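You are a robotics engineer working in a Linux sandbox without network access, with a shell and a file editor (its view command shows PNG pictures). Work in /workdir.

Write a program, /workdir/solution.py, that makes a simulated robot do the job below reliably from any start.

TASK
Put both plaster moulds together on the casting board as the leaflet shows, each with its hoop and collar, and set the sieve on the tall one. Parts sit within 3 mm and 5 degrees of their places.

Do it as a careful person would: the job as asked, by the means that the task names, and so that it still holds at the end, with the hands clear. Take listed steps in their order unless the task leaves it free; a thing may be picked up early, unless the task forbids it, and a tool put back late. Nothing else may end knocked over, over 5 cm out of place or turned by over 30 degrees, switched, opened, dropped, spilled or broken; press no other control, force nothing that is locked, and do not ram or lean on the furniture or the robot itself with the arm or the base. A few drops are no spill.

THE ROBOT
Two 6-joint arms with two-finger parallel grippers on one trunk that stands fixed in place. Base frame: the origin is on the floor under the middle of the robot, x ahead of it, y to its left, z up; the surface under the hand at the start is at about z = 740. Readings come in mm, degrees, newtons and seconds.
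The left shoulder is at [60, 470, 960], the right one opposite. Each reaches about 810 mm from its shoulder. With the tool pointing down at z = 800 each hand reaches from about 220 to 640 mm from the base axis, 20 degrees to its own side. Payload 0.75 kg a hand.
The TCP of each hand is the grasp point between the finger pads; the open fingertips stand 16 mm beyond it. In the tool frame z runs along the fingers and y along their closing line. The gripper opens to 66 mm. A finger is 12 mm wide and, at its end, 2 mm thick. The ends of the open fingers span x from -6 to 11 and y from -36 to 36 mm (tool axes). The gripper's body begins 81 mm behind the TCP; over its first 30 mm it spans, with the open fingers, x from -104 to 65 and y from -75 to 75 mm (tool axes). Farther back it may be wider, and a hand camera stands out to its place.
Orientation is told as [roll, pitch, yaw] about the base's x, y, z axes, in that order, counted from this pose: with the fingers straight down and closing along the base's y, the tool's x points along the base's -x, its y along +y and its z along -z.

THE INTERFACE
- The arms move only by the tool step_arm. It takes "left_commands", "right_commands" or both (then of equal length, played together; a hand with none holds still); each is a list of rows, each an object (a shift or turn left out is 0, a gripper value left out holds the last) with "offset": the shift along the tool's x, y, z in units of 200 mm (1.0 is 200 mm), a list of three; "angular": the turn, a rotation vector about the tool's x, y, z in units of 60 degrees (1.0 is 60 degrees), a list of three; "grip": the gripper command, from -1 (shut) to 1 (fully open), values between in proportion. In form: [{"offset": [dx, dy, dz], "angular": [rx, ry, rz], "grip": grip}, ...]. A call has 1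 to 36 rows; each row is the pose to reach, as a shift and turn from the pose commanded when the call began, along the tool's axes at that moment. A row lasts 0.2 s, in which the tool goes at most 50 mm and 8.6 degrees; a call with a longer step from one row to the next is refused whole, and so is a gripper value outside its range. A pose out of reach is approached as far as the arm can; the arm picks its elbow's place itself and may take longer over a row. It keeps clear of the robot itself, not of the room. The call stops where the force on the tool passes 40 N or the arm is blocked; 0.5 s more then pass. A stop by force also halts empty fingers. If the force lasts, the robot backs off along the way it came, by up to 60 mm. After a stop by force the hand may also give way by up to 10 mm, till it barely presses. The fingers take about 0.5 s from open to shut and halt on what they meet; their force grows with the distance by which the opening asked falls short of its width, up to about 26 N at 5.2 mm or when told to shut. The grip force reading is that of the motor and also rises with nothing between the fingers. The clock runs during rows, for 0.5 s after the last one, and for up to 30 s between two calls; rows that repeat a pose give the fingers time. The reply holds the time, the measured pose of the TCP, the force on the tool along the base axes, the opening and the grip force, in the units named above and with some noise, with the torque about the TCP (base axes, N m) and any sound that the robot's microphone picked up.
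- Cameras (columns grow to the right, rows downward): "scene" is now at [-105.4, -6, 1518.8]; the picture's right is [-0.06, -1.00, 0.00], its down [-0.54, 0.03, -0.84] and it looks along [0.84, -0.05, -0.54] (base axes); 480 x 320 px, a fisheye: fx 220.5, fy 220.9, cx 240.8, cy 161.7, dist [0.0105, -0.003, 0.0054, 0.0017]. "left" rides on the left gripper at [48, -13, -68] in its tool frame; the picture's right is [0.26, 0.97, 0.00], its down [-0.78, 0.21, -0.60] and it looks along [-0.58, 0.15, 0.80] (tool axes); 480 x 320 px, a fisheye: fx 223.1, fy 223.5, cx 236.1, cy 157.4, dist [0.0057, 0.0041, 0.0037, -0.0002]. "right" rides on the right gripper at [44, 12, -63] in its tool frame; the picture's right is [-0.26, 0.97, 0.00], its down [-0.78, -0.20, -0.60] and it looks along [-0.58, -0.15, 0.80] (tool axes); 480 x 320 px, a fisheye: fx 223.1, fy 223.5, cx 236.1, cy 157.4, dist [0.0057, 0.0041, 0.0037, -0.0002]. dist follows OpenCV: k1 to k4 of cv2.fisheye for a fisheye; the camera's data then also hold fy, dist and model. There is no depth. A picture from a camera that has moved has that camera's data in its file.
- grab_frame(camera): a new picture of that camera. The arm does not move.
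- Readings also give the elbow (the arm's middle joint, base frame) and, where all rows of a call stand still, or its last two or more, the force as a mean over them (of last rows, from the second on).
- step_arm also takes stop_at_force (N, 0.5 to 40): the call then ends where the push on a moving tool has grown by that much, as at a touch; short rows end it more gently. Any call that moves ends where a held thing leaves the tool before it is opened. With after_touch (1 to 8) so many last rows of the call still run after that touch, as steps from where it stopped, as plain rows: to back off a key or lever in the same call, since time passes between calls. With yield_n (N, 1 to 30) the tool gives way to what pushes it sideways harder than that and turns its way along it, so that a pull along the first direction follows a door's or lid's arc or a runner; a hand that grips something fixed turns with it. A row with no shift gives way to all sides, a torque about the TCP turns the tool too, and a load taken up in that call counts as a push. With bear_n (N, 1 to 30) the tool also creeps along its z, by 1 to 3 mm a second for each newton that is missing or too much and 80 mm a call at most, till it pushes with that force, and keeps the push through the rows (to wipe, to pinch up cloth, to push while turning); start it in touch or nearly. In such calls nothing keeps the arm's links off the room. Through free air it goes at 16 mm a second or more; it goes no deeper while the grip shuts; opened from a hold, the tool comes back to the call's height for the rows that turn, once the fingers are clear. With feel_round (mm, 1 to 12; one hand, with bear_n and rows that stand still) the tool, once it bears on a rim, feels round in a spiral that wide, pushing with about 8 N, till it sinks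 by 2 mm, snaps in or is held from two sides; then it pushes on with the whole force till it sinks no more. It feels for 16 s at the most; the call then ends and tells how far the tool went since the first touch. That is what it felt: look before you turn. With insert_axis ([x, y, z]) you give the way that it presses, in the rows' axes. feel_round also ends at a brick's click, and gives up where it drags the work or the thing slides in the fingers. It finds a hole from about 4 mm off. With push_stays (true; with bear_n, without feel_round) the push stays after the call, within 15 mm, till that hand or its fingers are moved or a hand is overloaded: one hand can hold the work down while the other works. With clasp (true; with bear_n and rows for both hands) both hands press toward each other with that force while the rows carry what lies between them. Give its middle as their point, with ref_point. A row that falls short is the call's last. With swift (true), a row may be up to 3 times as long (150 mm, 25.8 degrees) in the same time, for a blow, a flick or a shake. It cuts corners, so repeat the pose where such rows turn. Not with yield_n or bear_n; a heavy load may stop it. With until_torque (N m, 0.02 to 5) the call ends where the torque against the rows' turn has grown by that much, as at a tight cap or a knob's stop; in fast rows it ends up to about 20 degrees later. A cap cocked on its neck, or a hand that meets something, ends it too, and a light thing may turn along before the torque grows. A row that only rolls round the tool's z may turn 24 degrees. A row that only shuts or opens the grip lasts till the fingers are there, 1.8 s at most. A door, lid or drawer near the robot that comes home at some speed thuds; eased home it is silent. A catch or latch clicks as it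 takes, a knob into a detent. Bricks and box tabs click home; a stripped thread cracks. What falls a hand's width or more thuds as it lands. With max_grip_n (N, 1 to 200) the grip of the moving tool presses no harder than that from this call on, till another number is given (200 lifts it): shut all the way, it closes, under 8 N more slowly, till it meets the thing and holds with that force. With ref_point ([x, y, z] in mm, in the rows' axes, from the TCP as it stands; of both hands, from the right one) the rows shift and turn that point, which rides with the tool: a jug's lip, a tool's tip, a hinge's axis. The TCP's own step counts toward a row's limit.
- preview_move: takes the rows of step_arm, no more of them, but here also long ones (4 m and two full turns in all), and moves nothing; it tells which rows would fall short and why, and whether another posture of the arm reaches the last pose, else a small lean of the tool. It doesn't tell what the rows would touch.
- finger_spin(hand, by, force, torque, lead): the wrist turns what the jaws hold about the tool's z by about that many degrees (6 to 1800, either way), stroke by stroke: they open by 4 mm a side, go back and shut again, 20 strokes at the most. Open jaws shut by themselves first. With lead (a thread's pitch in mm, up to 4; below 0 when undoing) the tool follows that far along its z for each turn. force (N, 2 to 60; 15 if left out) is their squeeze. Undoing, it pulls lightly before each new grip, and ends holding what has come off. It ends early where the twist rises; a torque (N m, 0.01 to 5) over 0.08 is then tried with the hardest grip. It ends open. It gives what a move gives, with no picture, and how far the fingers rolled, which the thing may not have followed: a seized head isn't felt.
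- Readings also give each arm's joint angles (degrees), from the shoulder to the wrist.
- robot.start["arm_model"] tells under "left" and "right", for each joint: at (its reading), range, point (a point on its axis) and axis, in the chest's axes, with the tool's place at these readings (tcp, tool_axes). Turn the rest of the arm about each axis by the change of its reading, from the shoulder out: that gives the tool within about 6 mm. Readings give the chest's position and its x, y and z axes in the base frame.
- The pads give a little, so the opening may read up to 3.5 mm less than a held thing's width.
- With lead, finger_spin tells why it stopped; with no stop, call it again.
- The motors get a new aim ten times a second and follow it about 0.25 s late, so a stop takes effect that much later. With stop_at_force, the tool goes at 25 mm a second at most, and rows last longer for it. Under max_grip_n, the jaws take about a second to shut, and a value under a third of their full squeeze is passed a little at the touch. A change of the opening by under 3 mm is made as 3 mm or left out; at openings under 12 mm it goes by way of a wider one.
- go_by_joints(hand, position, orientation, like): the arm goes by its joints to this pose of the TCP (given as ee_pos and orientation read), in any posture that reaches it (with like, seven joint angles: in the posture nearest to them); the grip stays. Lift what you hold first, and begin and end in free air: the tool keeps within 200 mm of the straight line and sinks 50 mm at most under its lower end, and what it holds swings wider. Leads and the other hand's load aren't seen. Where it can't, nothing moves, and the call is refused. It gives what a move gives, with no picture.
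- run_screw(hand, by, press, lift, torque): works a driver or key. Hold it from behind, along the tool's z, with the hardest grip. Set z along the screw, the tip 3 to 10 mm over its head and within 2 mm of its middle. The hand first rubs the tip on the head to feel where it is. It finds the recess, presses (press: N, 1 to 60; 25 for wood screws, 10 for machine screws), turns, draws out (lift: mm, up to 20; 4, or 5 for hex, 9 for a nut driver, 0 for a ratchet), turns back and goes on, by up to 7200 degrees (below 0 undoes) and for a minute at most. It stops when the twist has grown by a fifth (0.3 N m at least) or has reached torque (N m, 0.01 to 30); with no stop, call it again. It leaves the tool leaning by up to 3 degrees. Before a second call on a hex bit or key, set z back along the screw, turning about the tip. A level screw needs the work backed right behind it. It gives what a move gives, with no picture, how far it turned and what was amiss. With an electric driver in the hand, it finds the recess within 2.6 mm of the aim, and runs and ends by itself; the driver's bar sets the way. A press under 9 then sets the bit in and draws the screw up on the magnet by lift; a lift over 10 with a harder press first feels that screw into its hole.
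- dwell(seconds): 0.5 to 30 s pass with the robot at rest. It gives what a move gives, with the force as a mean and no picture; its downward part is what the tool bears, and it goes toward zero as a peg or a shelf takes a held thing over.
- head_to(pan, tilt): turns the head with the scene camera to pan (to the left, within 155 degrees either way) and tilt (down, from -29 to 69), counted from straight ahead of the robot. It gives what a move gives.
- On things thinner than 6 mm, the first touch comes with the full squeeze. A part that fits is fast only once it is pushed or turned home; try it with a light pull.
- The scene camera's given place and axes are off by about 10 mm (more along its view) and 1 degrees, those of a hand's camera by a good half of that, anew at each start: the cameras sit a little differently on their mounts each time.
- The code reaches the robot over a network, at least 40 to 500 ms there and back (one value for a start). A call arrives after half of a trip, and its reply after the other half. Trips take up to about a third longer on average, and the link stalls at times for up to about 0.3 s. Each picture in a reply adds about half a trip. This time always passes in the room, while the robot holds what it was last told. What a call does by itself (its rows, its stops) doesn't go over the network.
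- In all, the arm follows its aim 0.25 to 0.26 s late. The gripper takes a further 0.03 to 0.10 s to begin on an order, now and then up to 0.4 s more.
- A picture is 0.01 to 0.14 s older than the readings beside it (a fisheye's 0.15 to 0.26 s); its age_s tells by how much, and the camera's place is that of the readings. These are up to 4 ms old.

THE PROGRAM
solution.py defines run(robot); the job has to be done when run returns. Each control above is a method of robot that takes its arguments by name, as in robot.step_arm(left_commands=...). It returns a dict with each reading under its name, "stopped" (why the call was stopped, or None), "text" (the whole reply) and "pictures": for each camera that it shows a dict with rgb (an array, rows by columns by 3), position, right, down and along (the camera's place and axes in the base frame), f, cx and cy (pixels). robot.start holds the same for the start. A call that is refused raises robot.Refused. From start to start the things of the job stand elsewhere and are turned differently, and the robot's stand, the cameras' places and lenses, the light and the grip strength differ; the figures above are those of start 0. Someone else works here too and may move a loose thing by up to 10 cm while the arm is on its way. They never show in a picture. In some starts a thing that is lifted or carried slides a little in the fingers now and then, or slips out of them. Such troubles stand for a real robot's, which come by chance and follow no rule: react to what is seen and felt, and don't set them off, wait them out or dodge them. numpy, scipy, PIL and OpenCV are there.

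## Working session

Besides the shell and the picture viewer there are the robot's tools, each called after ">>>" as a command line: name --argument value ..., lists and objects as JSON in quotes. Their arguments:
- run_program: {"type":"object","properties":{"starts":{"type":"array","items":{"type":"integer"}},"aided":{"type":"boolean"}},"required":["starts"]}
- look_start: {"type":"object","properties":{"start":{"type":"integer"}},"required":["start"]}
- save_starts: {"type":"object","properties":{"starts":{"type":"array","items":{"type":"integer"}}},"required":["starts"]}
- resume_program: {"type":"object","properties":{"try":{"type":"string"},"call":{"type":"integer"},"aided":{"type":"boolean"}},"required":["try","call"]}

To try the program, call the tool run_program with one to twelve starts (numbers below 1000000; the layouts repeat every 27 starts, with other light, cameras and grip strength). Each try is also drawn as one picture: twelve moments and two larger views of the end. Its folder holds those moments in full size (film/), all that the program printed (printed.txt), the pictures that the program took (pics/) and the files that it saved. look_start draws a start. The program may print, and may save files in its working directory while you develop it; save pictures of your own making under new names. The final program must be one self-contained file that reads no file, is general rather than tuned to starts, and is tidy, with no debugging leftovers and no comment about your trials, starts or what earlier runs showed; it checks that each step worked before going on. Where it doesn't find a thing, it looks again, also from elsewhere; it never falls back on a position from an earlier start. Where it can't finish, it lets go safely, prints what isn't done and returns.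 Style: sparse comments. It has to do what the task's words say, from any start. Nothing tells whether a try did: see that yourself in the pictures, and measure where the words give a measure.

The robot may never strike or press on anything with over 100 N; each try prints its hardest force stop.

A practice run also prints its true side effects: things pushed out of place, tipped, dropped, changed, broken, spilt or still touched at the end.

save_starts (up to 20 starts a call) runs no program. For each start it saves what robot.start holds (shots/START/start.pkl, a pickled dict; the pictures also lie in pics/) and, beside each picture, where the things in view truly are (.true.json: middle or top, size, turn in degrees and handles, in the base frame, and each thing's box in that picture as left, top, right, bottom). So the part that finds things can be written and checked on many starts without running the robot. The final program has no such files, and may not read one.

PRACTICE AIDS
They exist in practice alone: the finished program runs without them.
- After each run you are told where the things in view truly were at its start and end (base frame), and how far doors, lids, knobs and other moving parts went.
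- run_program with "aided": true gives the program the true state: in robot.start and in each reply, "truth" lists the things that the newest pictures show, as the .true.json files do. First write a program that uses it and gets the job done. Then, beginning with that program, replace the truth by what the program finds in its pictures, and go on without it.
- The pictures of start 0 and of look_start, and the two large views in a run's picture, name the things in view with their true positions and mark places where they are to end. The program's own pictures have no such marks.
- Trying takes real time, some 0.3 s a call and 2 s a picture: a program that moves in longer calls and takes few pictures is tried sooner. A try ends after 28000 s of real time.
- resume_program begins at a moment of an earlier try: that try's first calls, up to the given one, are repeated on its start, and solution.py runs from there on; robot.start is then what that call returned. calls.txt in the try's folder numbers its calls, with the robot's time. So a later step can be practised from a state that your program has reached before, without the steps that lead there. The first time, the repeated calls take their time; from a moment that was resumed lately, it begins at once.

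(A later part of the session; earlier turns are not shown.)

```bash
cd /workdir/dev; wc -l *.py; cat a_geom.py b_shape.py c_par.py
```

```text
   113 a_geom.py
    44 arm0.py
    99 b_shape.py
    79 b_shape_old.py
   151 ba_off.py
    64 base0.py
    62 c_par.py
   106 d_view.py
   176 e_world.py
    20 ex1.py
    39 ex2.py
    16 ex3.py
    28 ex4.py
    27 ex5.py
    17 ex6.py
   116 f_find.py
    48 fitshape.py
   182 g_plan.py
   104 h_moves.py
    23 kin0.py
    14 mkpar.py
    47 off.py
    66 off2.py
    51 parts_par.py
    44 shapes0.py
    13 sheet.py
    13 t1.py
    10 t10.py
     7 t11.py
    61 t12.py
     6 t13.py
    30 t14.py
    14 t15.py
     9 t16.py
    17 t17.py
     6 t18.py
    11 t19.py
    23 t2.py
     4 t20.py
    37 t21.py
    30 t3.py
    15 t4.py
    13 t5.py
    15 t6.py
     7 t7.py
    19 t8.py
    10 t9.py
    27 truecam.py
   204 vis0.py
  2337 total
import time

import cv2
import numpy as np
from scipy.spatial.transform import Rotation

TABLE = 740.0
SIDES = ('left', 'right')


# ---------------------------------------------------------------- geometry

def unit(v):
    return v / np.maximum(np.linalg.norm(v, axis=-1, keepdims=True), 1e-9)


def pose(R=None, p=(0, 0, 0)):
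    T = np.eye(4)
    if R is not None:
        T[:3, :3] = R
    T[:3, 3] = p
    return T


def shift(x, y, z):
    return pose(None, (x, y, z))


def turn(axis, deg):
    i, j = {'x': (1, 2), 'y': (2, 0), 'z': (0, 1)}[axis]
    c, s = np.cos(np.radians(deg)), np.sin(np.radians(deg))
    T = np.eye(4)
    T[i, i], T[i, j], T[j, i], T[j, j] = c, -s, s, c
    return T


def planar(x, y, z, yaw):
    return shift(x, y, z) @ turn('z', yaw)


def inv(T):
    return pose(T[:3, :3].T, -T[:3, :3].T @ T[:3, 3])


def apply(T, P):
    return np.asarray(P) @ T[:3, :3].T + T[:3, 3]


def twist(x):
    return pose(cv2.Rodrigues(np.radians(np.array(x[3:6], float)))[0], x[:3])


def untwist(T):
    return np.r_[T[:3, 3], Rotation.from_matrix(T[:3, :3]).as_rotvec(degrees=True)]


def adjoint(T):
    """Takes a small twist in T's axes (mm, degrees) to the base's (mm, radians)."""
    R, A = T[:3, :3], np.zeros((6, 6))
    A[:3, :3] = R
    A[3:, 3:] = np.radians(R)
    A[:3, 3:] = np.cross(T[:3, 3], A[3:, 3:].T).T
    return A


def yaw_of(T):
    return np.degrees(np.arctan2(T[1, 0] - T[0, 1], T[0, 0] + T[1, 1]))


def tilt_of(T):
    return np.degrees(np.arccos(np.clip(T[2, 2], -1, 1)))


def wrap(angle, period=360):
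    return (angle + period / 2) % period - period / 2


# -------------------------------------------------------------- kinematics

SHOULDER = {'left': np.array([60.0, 470, 960]), 'right': np.array([60.0, -470, 960])}
UPPER, FORE, HAND = 305.8, 300.0, 199.7
DOWN = turn('y', 180)


def joint_frames(side, q):
    frames, T = [], shift(*SHOULDER[side])
    for axis, angle, length in zip('zyyzyz', q, (0, 0, UPPER, FORE, 0, 0)):
        T = T @ shift(0, 0, length) @ turn(axis, angle)
        frames.append(T)
    return frames


def forward(side, q):
    return joint_frames(side, q)[-1] @ shift(0, 0, HAND)


def inverse(side, T):
    """Elbow-up joint angles; NaN where the wrist can't get there."""
    w = T[:3, 3] - T[:3, 2] * HAND - SHOULDER[side]
    d = np.linalg.norm(w)
    if not 50 < d < UPPER + FORE:
        return np.full(6, np.nan)
    base = np.degrees(np.arctan2(w[1], w[0]))
    lift = np.degrees(np.arccos(w[2] / d) - np.arccos((UPPER**2 + d * d - FORE**2) / (2 * UPPER * d)))
    bend = 180 - np.degrees(np.arccos((UPPER**2 + FORE**2 - d * d) / (2 * UPPER * FORE)))
    M = (turn('z', base) @ turn('y', lift + bend)).T @ T
    wrist = np.degrees([np.arctan2(M[1, 2], M[0, 2]), np.arccos(np.clip(M[2, 2], -1, 1)), np.arctan2(M[2, 1], -M[2, 0])])
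    return np.r_[base, lift, bend, wrist]


def read_pose(reply, side):
    R = Rotation.from_euler('xyz', reply[side + '_orientation'], degrees=True).as_matrix()
    return pose(R @ DOWN[:3, :3], reply[side + '_ee_pos'])
from a_geom import *


# ------------------------------------------------------------------ shapes

def along(a, b, pitch):
    n = max(int(np.linalg.norm(np.subtract(b, a)) / pitch + .5), 1)
    return a + (np.arange(n)[:, None] + .5) / n * np.subtract(b, a)


def meet(a, b):
    """Signed distance from what two solids that cross at right angles have in common."""
    return np.where((a > 0) & (b > 0), np.sqrt(a * a + b * b), np.maximum(a, b))


class Shape:
    """A profile (r, z, and 0 where the corner shows no edge) turned through +-span about z, with
    boxes (two corners and a fillet), which a bore may pass through, and further lines."""

    def __init__(self, profile=(), span=180, boxes=(), bore=0, lines=(), pitch=3.0):
        self.profile = np.array([(*p, 1)[:3] for p in profile], float).reshape(-1, 3)
        self.boxes = np.array(boxes, float).reshape(-1, 7)
        self.span, self.bore, self.pitch = np.radians(span), bore, pitch
        corners, lines, sharp, rounded, walls = self.profile[:, :2], list(lines), [], [], []
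        for r, z in corners[self.profile[:, 2] > 0]:
            for a in along([-self.span], [self.span], pitch / r)[:, 0]:
                sharp.append([r * np.cos(a), r * np.sin(a), z, -np.sin(a), np.cos(a), 0])
        for a in (-self.span, self.span) if span < 180 else ():
            cut = np.c_[np.outer(corners[:, 0], [np.cos(a), np.sin(a)]), corners[:, 1]]
            lines += zip(np.roll(cut, 1, 0), cut)
        for a, b in lines:
            sharp += [[*p, *unit(np.subtract(b, a))] for p in along(a, b, pitch)]
        for box in self.boxes:
            middle, half = (box[:3] + box[3:6]) / 2, (box[3:6] - box[:3]) / 2 - box[6]
            for i, j, k in np.ndindex(2, 2, 3):
                way, one, two = np.roll(np.eye(3), k, 0) * [[1], [2 * i - 1], [2 * j - 1]]
                ends = middle + half * (one + two + [-way, way])
                rounded += [[*p, *way, *one, *two, box[6]] for p in along(*ends, pitch)]
        for a, b in zip(np.roll(corners, 1, 0), corners):
            if b[1] > a[1] and not (bore and a[0] > .7 * bore):
                walls += [[*p, *(b - a)] for p in along(a, b, pitch)]
        self.sharp, self.rounded, self.walls = (np.reshape(a, (-1, n)) for a, n in ((sharp, 6), (rounded, 13), (walls, 4)))
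        self.points = np.vstack([self.sharp[:, :3], self.rounded[:, :3]])
        self.low, self.high = self.points.min(0), self.points.max(0)
        self.middle = (self.low + self.high) / 2
        self.radius = np.linalg.norm(self.points - self.middle, axis=1).max() + 2
        section = np.zeros((720, 480), np.uint8)
        if len(corners):
            cv2.fillPoly(section, [np.round((corners + [0, 40]) * 64).astype(np.int32)], 1, shift=4)
        outside, inside = (cv2.distanceTransform(mask, cv2.DIST_L2, 5) / 4 for mask in (1 - section, section))
        self.section = np.minimum(outside - inside, 999)
        grid = np.random.default_rng(0).uniform(self.low - 9, self.high + 9, (60000, 3))
        depth = self.distance(grid)
        self.solid, self.shell = grid[depth < -.7], grid[(depth > 5) & (depth < 9)]

    def edges(self, eye):
        """Edge points, their directions, and which of them show as edges from eye."""
        P, D, shown = [self.sharp[:, :3]], [self.sharp[:, 3:]], [np.ones(len(self.sharp), bool)]
        core, way, one, two, fillet = np.split(self.rounded, [3, 6, 9, 12], 1)
        a, b = (((eye - core) * face).sum(1, keepdims=True) for face in (one, two))
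        P.append(core + fillet * unit(np.where(a * b < 0, abs(b) * one + abs(a) * two, one + two)))
        D.append(way)
        shown.append(((a * b < 0) | (a > 0) & (fillet < 1.5))[:, 0])
        r, z, dr, dz = self.walls.T
        c = (dz * r + dr * (eye[2] - z)) / (dz * np.hypot(eye[0], eye[1]) + 1e-9)
        for sign in (-1, 1):
            a = wrap(np.arctan2(eye[1], eye[0]) + sign * np.arccos(np.clip(c, -1, 1)), 2 * np.pi)
            P.append(np.c_[r * np.cos(a), r * np.sin(a), z])
            D.append(unit(np.c_[dr * np.cos(a), dr * np.sin(a), dz]))
            shown.append((abs(c) < 1) & (abs(a) <= self.span))
        return np.vstack(P), np.vstack(D), np.concatenate(shown)

    def distance(self, X):
        """Signed distance of points from the surface."""
        x, y, z = X[..., 0], X[..., 1], X[..., 2]
        r, nearest = np.sqrt(x * x + y * y), np.inf
        for box in self.boxes.astype(X.dtype):
            a, b, c = (abs(X[..., i] - (box[i] + box[i + 3]) / 2) - (box[i + 3] - box[i]) / 2 + box[6] for i in range(3))
            nearest = np.minimum(nearest, meet(meet(a, b), c) - box[6])
        if self.bore:
            nearest = meet(nearest, self.bore - r)
        if len(self.profile):
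            beyond = np.full(r.shape, -np.inf)
            if self.span < 3:
                beyond = abs(y) * np.cos(self.span) - x * np.sin(self.span)
                r = np.where(beyond > 0, np.maximum(x * np.cos(self.span) + abs(y) * np.sin(self.span), 0), r)
            turned = self.section[np.clip(z * 4 + 160.5, 0, 719).astype(int), np.clip(r * 4 + .5, 0, 479).astype(int)]
            nearest = np.minimum(nearest, meet(turned, beyond))
        return nearest

    def hides(self, P, eye):
        """Which of the points lie behind this shape as seen from eye (both in its own axes)."""
        ray, length = unit(eye - P), np.linalg.norm(eye - P, axis=1)
        ends = (np.stack([self.low - 2, self.high + 2])[:, None] - P) / np.where(abs(ray) < 1e-6, 1e-6, ray)
        enter, leave = np.maximum(ends.min(0).max(1), .9), np.minimum(ends.max(0).min(1), length)
        hidden, k = np.zeros(len(P), bool), np.flatnonzero(enter < leave)
        t = enter[k, None] + (leave - enter)[k, None] * np.linspace(0, 1, 30) ** 1.5
        hidden[k] = (self.distance((P[k, None] + ray[k, None] * t[..., None]).astype(np.float32)) < -.45).any(1)
        return hidden
from b_shape import *
import json,os
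def foot(p, ribs):
    a, b, H, zs, zf, rb, cb, hb, rr, cr, hr = [p[k] for k in 'a b H zs zf rb cb hb rr cr hr'.split()]
    prof = [(0, 0, 0), (rr+cr+.6, 0, 0), (rr+cr+.6, zs, 0), (rr+cr, zs), (rr, zs-hr), (rr, zf), (rb, zf), (rb, H-hb), (rb-cb, H), (0, H, 0)]
    L = [apply(turn('z',an),[(rb+3, y, z),(rr-2, y, z)]) for an in ribs for y, z in ((-p['rw'], zf), (p['rw'], zf))]
    return Shape(prof, boxes=[(-a, -b, p['z0'], a, b, zs,0)], bore=rr+cr, lines=L)
def quarter(p):
    prof = [(p['rb'], p['z0']), (p['R'], p['z0']), (p['R'], p['zs']), (p['r'], p['zs']), (p['r'], p['zc'], 0), (p['rt'], p['H']), (p['rc']+p['cc'], p['H']), (p['rc'], p['H']-p['hc']), (p['rc'], p['zb']), (p['rn'], p['zb']), (p['rm'], p['zn'],0),(p['rm2'],80,0)]
    prof += [(p['r%d' % i], z, 0) for i, z in enumerate((72, 62, 53, 43, 34, 26))] + [(p['rb'], p['zk'])]
    return Shape(prof, span=45, pitch=2.5)
def half(p):
    prof = [(p['rb'], p['z0']), (p['R'], p['z0']), (p['R'], p['zs']), (p['r'], p['zs']), (p['r'], p['zc'], 0), (p['rt'], p['H']), (p['rc']+p['cc'], p['H']), (p['rc'], p['H']-p['hc']), (p['rc'], p['zb']), (p['rn'], p['zb'])]
    prof += [(p['r%d' % i], z, 0) for i, z in enumerate((45, 36, 29, 24))] + [(p['rk'], p['zk']),(p['rb'], p['zk'])]
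    return Shape(prof, span=90, pitch=2.5)
def hoop(p):
    prof = [(p['ri'], 0), (p['ro'], 0), (p['ro'], p['H']), (p['ri'], p['H'])]
    return Shape(prof, boxes=[(p['ro']-1, -p['w'], p['z0'], p['L'], p['w'], p['z1'],p['f']), (-p['L'], -p['w'], p['z0'], 1-p['ro'], p['w'], p['z1'],p['f'])])
def collar(p):
    prof = [(p['ri'], 0), (p['rs'], 0), (p['rs'], p['zs'], 0), (p['R'], p['zs']), (p['R'], p['H']-p['hR']), (p['R']-p['cR'], p['H']), (p['rc']+p['cc'], p['H']), (p['rc'], p['H']-p['hc']), (p['rc'], p['zb']), (p['rj'], p['zb'])]
    return Shape(prof)
def sieve(p):
    prof = [(0, 0, 0), (p['rs'], 0), (p['rs'], p['zs'], 0), (p['R'], p['zs']), (p['R'], p['H']), (p['ri'], p['H']), (p['ri'], p['zb']), (p['rm'], p['zb']), (p['rm'], p['zm'],0), (0, p['zm'], 0)]
    return Shape(prof)
def board(p):
    B=[(-p['a'],-p['b'],0,p['a'],p['b'],p['H'],p['f'])]; w=p['w']
    for c,dx,dy,lx,ly in ((p['yv'],p['v'],p['v'],p['lv'],p['lv']),(p['ye'],p['ex'],p['ey'],p['lx'],p['ly'])):
        for s in (-1,1):
            B+=[(s*dx-w,c-ly,p['z0'],s*dx+w,c+ly,p['z1'],p['g']),(-lx,c+s*dy-w,p['z0'],lx,c+s*dy+w,p['z1'],p['g'])]
    return Shape(boxes=B,pitch=4)
def fingers(p):
    L=[]
    for s in (-1,1):
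        a=np.array([p['x0'],s*p['y0'],p['z']]); b=np.array([p['x1'],s*p['y1'],p['z']])
        L+=[(a,b),(a,(p['x2'],s*p['y2'],-30)),(b,(p['x3'],s*p['y3'],-20))]
    return Shape(lines=L,boxes=[(-1,-1,-200,1,1,-199,0)],pitch=1.5)
PAR = json.load(open('/workdir/dev/par2.json'))
PAR['board']=dict(a=80,b=155,H=15,f=1,w=4,z0=14,z1=21,g=2,yv=71,ye=-81,v=64.5,lv=41.5,ex=48.5,ey=57.5,lx=30,ly=36.4)
PAR['quarter']['rm2']=15.5; PAR['half']['rk']=11
for k in ('rhoop','bhoop'): PAR[k].update(f=1.,w=6,z1=15.5)
PAR['vcollar'].update(H=30,hR=2,cR=2,rc=23.4,cc=2.1,hc=3,zb=23,rs=24.8)
PAR['fingers']=dict(x0=-3.5,y0=33.3,x1=6.5,y1=35,z=15.5,x2=-20,y2=36,x3=14.5,y3=51)
if os.path.exists('/workdir/dev/par3.json'):
    for k,v in json.load(open('/workdir/dev/par3.json')).items(): PAR[k].update({a:b for a,b in v.items() if a in PAR[k]})
BUILD = dict(board=board,fingers=fingers,vfoot=lambda p: foot(p, (45, 135, 225, 315)), efoot=lambda p: foot(p, (0, 180)), quarter=quarter, half=half, rhoop=hoop, bhoop=hoop, vcollar=collar, ecollar=collar, sieve=sieve)
SHAPES={k:BUILD[k](PAR[k]) for k in PAR}
KIND = {'vase mould foot': 'vfoot', 'vase mould quarter': 'quarter', 'red hoop': 'rhoop', 'vase mould collar': 'vcollar', 'yellow slip sieve': 'sieve', 'egg cup mould foot': 'efoot', 'egg cup mould half': 'half', 'blue hoop': 'bhoop', 'egg cup mould collar': 'ecollar'}
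def true_pose(t):
    k = KIND[t['name']]; c = t['centre']; z = t['foot_top_z'][0]
    if k == 'quarter': return planar(c[0], c[1], z, t['yaw']-90) @ planar(-29.7, 0, 0, 0)
    if k == 'half': return planar(c[0], c[1], z, t['yaw']-90) @ planar(-18, 0, 0, 0)
    return planar(c[0], c[1], z, t['yaw'])

# z, then the x and y (from the pad) that a finger spans there
FINGER = np.array([(16, -4.5, 7, 0, 2), (0, -9.5, 10, 1, 9.5), (-20, -16.5, 14.5, 2, 18), (-40, -24, 20, 3, 25),
                   (-55, -28, 30, 4, 28), (-75, -22, 22, 4, 28)])


def finger_ring(z, width, sign):
    x0, x1, y0, y1 = (np.interp(-z, -FINGER[:, 0], column) for column in FINGER.T[1:])
    corners = np.array([(x, sign * (width / 2 + y), z) for x, y in ((x0, y0), (x1, y0), (x1, y1), (x0, y1))])
    return np.vstack([np.linspace(a, b, 4, endpoint=False) for a, b in zip(corners, np.roll(corners, 1, 0))])
```

```bash
cd /workdir/dev; cat d_view.py e_world.py
```

```text
from c_par import *


# ---------------------------------------------------------------- pictures

def camera_pose(picture):
    axes = np.array([picture['right'], picture['down'], picture['along']]).T
    return pose(Rotation.from_matrix(axes).as_matrix(), picture['position'])


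class View:
    """One fisheye picture. A hand's has the arm's joint readings, and its own small error in them."""

    def __init__(self, name, picture, mount=None, width=None):
        self.name, self.width = name, width
        self.rgb = picture['rgb'].astype(np.float32)
        self.focus = np.array([picture['f'], picture['fy']])
        self.centre = np.array([picture['cx'], picture['cy']])
        self.dist = np.r_[np.array(picture['dist'])[::-1], 1]
        self.size = np.array(self.rgb.shape[1::-1])
        self.mount, self.play = camera_pose(picture), np.zeros(6)
        if name in SIDES:
            self.joints, self.mount = inverse(name, self.mount @ inv(mount)), mount
        self.mask_fingers(None)
        self.oriented = None

    def project(self, X):
        rho = np.maximum(np.hypot(X[..., 0], X[..., 1]), 1e-9)
        theta = np.arctan2(rho, X[..., 2])
        return X[..., :2] * (theta * np.polyval(self.dist, theta * theta) / rho)[..., None] * self.focus + self.centre

    def pixels(self, uv):
        return np.clip(uv[..., 1] + .5, 0, self.size[1] - 1).astype(int), np.clip(uv[..., 0] + .5, 0, self.size[0] - 1).astype(int)

    def mask_fingers(self, tool):
        """Sets which pixels count; tool is the hand's pose in the camera's axes."""
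        clear = np.zeros(self.size[::-1], np.uint8)
        cv2.circle(clear, tuple(self.centre.astype(int).tolist()), int(1.05 * self.focus[0]), 1, -1)
        for sign in (-1, 1) if tool is not None else ():
            rings = [self.project(apply(tool, finger_ring(z, self.width, sign))) for z in np.arange(16, -76, -6.5)]
            for pair in zip(rings, rings[1:]):
                cv2.fillConvexPoly(clear, cv2.convexHull(np.vstack(pair).astype(np.int32)), 0)
        self.clear = cv2.erode(clear, np.ones((7, 7), np.uint8), borderValue=0) > 0

    def edge_maps(self):
        """Edge strength for each of 12 directions."""
        if self.oriented is None:
            smooth = cv2.GaussianBlur(self.rgb, (0, 0), 1.0)
            gx, gy = cv2.Sobel(smooth, -1, 1, 0) / 8, cv2.Sobel(smooth, -1, 0, 1) / 8
            a, b, c = (gx * gx).sum(2), (gx * gy).sum(2), (gy * gy).sum(2)
            angle, strength = .5 * np.arctan2(2 * b, a - c), np.sqrt(a + c)
            strength /= strength + 15
            self.oriented = np.stack([255 * strength * np.cos(angle - k * np.pi / 12) ** 8 for k in range(12)]).astype(np.uint8)
        return self.oriented

    def outline(self, shape, T, others=(), masked=True):
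        """The visible edge points of a shape at T (camera axes): own coordinates, pixels, normals, spacing."""
        eye = inv(T)[:3, 3]
        P, D, shown = shape.edges(eye)
        index = np.flatnonzero(shown)
        if masked:
            index = index[self.clear[self.pixels(self.project(apply(T, P[index])))]]
        for other, U in [(shape, T), *others]:
            middle = apply(U, other.middle)
            if (np.linalg.norm(np.cross(unit(apply(T, P[index])), middle), axis=1) < other.radius).any():
                A = inv(U) @ T
                index = index[~other.hides(apply(A, P[index]), apply(A, eye))]
        uv = self.project(apply(T, P[index]))
        step = (self.project(apply(T, P[index] + .1 * D[index])) - uv) * 10 * shape.pitch
        return P[index], uv, unit(step[:, ::-1] * [1, -1]), np.linalg.norm(step, axis=1), index

    def nearest_edges(self, uv, normals, reach):
        """Offset along each normal to the best edge within reach, and its strength."""
        s, profile = np.arange(-reach - 1, reach + 1.01, .5), 0
        for k in (-1, 0, 1):
            at = (uv[:, None] + s[:, None] * normals[:, None] + k * normals[:, None, ::-1] * [-1, 1]).astype(np.float32)
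            profile = profile + cv2.remap(self.rgb, at[..., 0], at[..., 1], cv2.INTER_CUBIC, borderMode=cv2.BORDER_REPLICATE) / 3
        slope, s = np.linalg.norm(profile[:, 2:] - profile[:, :-2], axis=-1), s[1:-1]
        peak = (slope[:, 1:-1] >= slope[:, :-2]) & (slope[:, 1:-1] > slope[:, 2:])
        score = np.sqrt(slope[:, 1:-1]) * peak * np.exp(-.5 * (s[1:-1] / (.6 * reach)) ** 2)
        best = score.argmax(1) + 1
        a, b, c = (slope[np.arange(len(uv)), best + k] for k in (-1, 0, 1))
        return s[best] + .5 * np.clip(.5 * (a - c) / np.minimum(a - 2 * b + c, -1e-6), -1, 1), b * peak.any(1)


class Match:
    """A shape's edge points paired with the edges found beside them in a view."""

    def __init__(self, view, shape, T, reach, others=(), masked=True):
        self.view = view
        self.points, uv, self.normals, spacing, self.index = view.outline(shape, T, others, masked)
        offsets, strength = view.nearest_edges(uv, self.normals, reach) if len(uv) else np.zeros((2, 0))
        self.spots = uv + offsets[:, None] * self.normals
        share, sure = np.minimum(spacing / 3, 1), np.clip((strength - 5) / 30, 0, 1)
        self.weights = share * sure / (1 + (offsets / (.3 * reach)) ** 2) ** 1.5 * 2 / max(1, reach / 2) ** 2
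        self.seen = share.sum()
        self.agreed = (share * np.sqrt(sure) * np.exp(-.5 * (offsets / .7) ** 2)).sum()
        self.offsets, self.strength = offsets, strength

    def misfit(self, C, W):
        """Residuals in pixels with the camera at C and the shape at W, and their slopes for a twist of the shape."""
        X = apply(W, self.points)
        local = apply(inv(C), X)
        uv = self.view.project(local)
        slopes = np.stack([((self.view.project(local + .01 * e) - uv) * self.normals).sum(1) * 100 for e in C[:3, :3]], 1)
        return ((uv - self.spots) * self.normals).sum(1), np.c_[slopes, np.cross(X, slopes)]
from d_view import *


# ---------------------------------------------------------- the world model

# Spreads (mm, degrees) of an arm's joint offsets, its camera's mount and its base.
ARM_SPREAD = [1.2, 1, 1, 3, 3, 3, 5, 5, 14, .6, .6, .6, 4, 3, 1.5]
HEAD_SPREAD = [.01] * 6 + [10, 10, 22, 1, 1, 1] + [.01] * 3
PLAY = .08
STANDING = (6, 6, .3, .15, .15, 6)
FINE = (4, 3, 2, 2)
WIDE = (7, 6, 5, 4, 3, 2, 2)


class Thing:
    def __init__(self, world, kind, slot):
        self.world, self.kind, self.shape, self.slot = world, kind, SHAPES[kind], slot
        self.known, self.holder = False, None

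    def put(self, T, spread, holder=None):
        """Starts its estimate anew; T is in the base's axes, or in those of the hand that holds it."""
        self.known, self.holder = True, holder
        self.anchor = np.eye(4) if holder else shift(*apply(T, self.shape.middle))
        self.rest = inv(self.anchor) @ T
        self.world.restart(self.slot, spread)

    @property
    def pose(self):
        return self.anchor @ twist(self.world.state[self.slot]) @ self.rest


class World:
    """One Gaussian estimate of the arms' and cameras' errors and of the things' poses, fed by edges in pictures."""

    def __init__(self, kinds):
        self.slots = {name: 15 * i + np.arange(15) for i, name in enumerate((*SIDES, 'scene'))}
        self.things = [Thing(self, kind, 45 + 6 * i + np.arange(6)) for i, kind in enumerate(kinds)]
        spread = np.r_[ARM_SPREAD, ARM_SPREAD, HEAD_SPREAD, np.ones(6 * len(kinds))]
        self.state, self.mean, self.cov = np.zeros(len(spread)), np.zeros(len(spread)), np.diag(spread ** 2)
        self.posterior = self.cov
        self.board = self.things[0]

    def standing(self):
        return [t for t in self.things if t.known and not t.holder]

    def restart(self, slot, spread):
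        self.state[slot] = self.mean[slot] = self.cov[slot] = self.cov[:, slot] = 0
        self.cov[slot, slot] = np.square(spread)

    def tool(self, side, joints):
        errors = self.state[self.slots[side]]
        return shift(*errors[12:]) @ forward(side, joints + errors[:6])

    def joints_for(self, side, T):
        errors = self.state[self.slots[side]]
        return inverse(side, shift(*-errors[12:]) @ T) - errors[:6]

    def hand(self, view):
        return self.tool(view.name, view.joints + view.play) if view.name in SIDES else np.eye(4)

    def camera(self, view):
        return self.hand(view) @ view.mount @ twist(self.state[self.slots[view.name][6:12]])

    def camera_slopes(self, view):
        slopes = np.c_[np.zeros((6, 6)), adjoint(self.camera(view)), np.eye(6, 3)]
        if view.name in SIDES:
            errors = self.state[self.slots[view.name]]
            for i, F in enumerate(joint_frames(view.name, view.joints + view.play + errors[:6])):
                slopes[:, i] = adjoint(shift(*errors[12:]) @ F)[:, 5 if i in (0, 3, 5) else 4]
        return slopes

    def place(self, thing, view):
        return self.hand(view) @ thing.pose if thing.holder else thing.pose

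    def mask(self, view):
        if view.name in SIDES:
            view.mask_fingers(inv(self.camera(view)) @ self.hand(view))

    def blockers(self, view, but=None):
        back = inv(self.camera(view))
        return [(t.shape, back @ self.place(t, view)) for t in self.things
                if t.known and t is not but and t.holder in (None, view.name) and t.kind != 'fingers']

    def match(self, view, thing, reach, W=None):
        T = inv(self.camera(view)) @ (self.place(thing, view) if W is None else W)
        if thing.kind == 'fingers':
            return Match(view, thing.shape, T, reach, masked=False)
        return Match(view, thing.shape, T, reach, self.blockers(view, thing))

    def adjust(self, sightings, reaches=FINE, seeming=None):
        """Fits the estimate to sightings {view: things}. seeming {(view, thing): pose} tells where to
        pair edges first, for things that the estimate puts too far off."""
        prior, n = np.linalg.inv(self.cov), len(self.state)
        for k, reach in enumerate(reaches):
            first = seeming if seeming and k == 0 else {}
            matches = {view: [(t, self.match(view, t, reach, first.get((view, t)))) for t in things]
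                       for view, things in sightings.items()}
            for _ in range(3 if first else 1):
                H, g, plays = prior.copy(), prior @ (self.state - self.mean), []
                for view in matches:
                    A, b = self.normal_equations(view, matches[view])
                    K = np.linalg.inv(A[n:, n:] + np.eye(6) / PLAY ** 2)
                    pull = b[n:] + view.play / PLAY ** 2
                    H += A[:n, :n] - A[:n, n:] @ K @ A[n:, :n]
                    g += b[:n] - A[:n, n:] @ K @ pull
                    plays.append((view, K @ pull, K @ A[n:, :n]))
                self.posterior = np.linalg.inv(H)
                step = -self.posterior @ g
                self.state += step
                for view, own, coupled in plays:
                    view.play = view.play - own - coupled @ step

    def normal_equations(self, view, matches):
        n, C, slopes = len(self.state), self.camera(view), self.camera_slopes(view)
        A, b = np.zeros((n + 6, n + 6)), np.zeros(n + 6)
        for thing, match in matches:
            if match.seen < 8:
                continue
            residuals, rows = match.misfit(C, self.place(thing, view))
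            camera = -rows @ slopes
            if thing.holder:
                camera[:, :6] = camera[:, 12:] = 0
            pivot = self.hand(view) if thing.holder else thing.anchor
            J = np.c_[camera, rows @ adjoint(pivot @ shift(*self.state[thing.slot[:3]])), camera[:, :6]]
            columns = np.r_[self.slots[view.name], thing.slot, n + np.arange(6)]
            A[np.ix_(columns, columns)] += J.T @ (J * match.weights[:, None])
            b[columns] += J.T @ (match.weights * residuals)
        return A, b

    def commit(self):
        self.mean, self.cov = self.state.copy(), (self.posterior + self.posterior.T) / 2

    def revert(self):
        self.state = self.mean.copy()

    def refine(self, views, thing, W, spread, reaches=WIDE, pivot=None):
        """Fits one thing alone, the cameras staying as they are. Gives its pose and how well its edges agree."""
        pivot = shift(*apply(W, thing.shape.middle)) if pivot is None else pivot
        rest, x, stiffness = inv(pivot) @ W, np.zeros(6), np.diag(1 / np.square(spread, dtype=float))
        for reach in reaches:
            H, g = stiffness.copy(), stiffness @ x
            matches = [self.match(view, thing, reach, W) for view in views]
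            for match in matches:
                residuals, rows = match.misfit(self.camera(match.view), W)
                J = rows @ adjoint(pivot @ shift(*x[:3]))
                H += J.T @ (J * match.weights[:, None])
                g += J.T @ (match.weights * residuals)
            x -= np.linalg.solve(H, g)
            W = pivot @ twist(x) @ rest
        return W, sum(m.agreed for m in matches) / (sum(m.seen for m in matches) + 8)

    def edge_scores(self, views, thing, W, offsets):
        """How much edge lies under the thing's outline, for the pose W shifted by each of the offsets."""
        total, count = np.zeros(len(offsets)), np.full(len(offsets), 8.0)
        fingers = thing.kind == 'fingers'
        for view in views:
            back = inv(self.camera(view))
            P, _, normals, spacing, _ = view.outline(thing.shape, back @ W, () if fingers else self.blockers(view, thing), False)
            some = slice(None, None, 1 + len(P) // 150)
            direction = np.round(np.arctan2(normals[some, 1], normals[some, 0]) * 12 / np.pi).astype(int) % 12
            rows, columns = view.pixels(view.project(apply(back @ W, P[some]) + (offsets @ back[:3, :3].T)[:, None]))
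            share = np.minimum(spacing[some] / 3, 1) * some.step * (view.clear[rows, columns] | fingers)
            total += (view.edge_maps()[direction, rows, columns] * share).sum(1) / 255
            count += share.sum(1)
        return total / count

    def search(self, views, thing, poses, offsets):
        scores = np.array([self.edge_scores(views, thing, W, offsets) for W in poses])
        i, j = np.unravel_index(scores.argmax(), scores.shape)
        return shift(*offsets[j]) @ poses[i]


def lattice(*axes):
    """All points within +-reach at the given pitch, for (reach, pitch) on each axis."""
    ticks = [pitch * np.arange(-(reach // pitch), reach // pitch + 1) for reach, pitch in axes]
    return np.stack(np.meshgrid(*ticks, indexing='ij'), -1).reshape(-1, len(axes)).astype(float)
```

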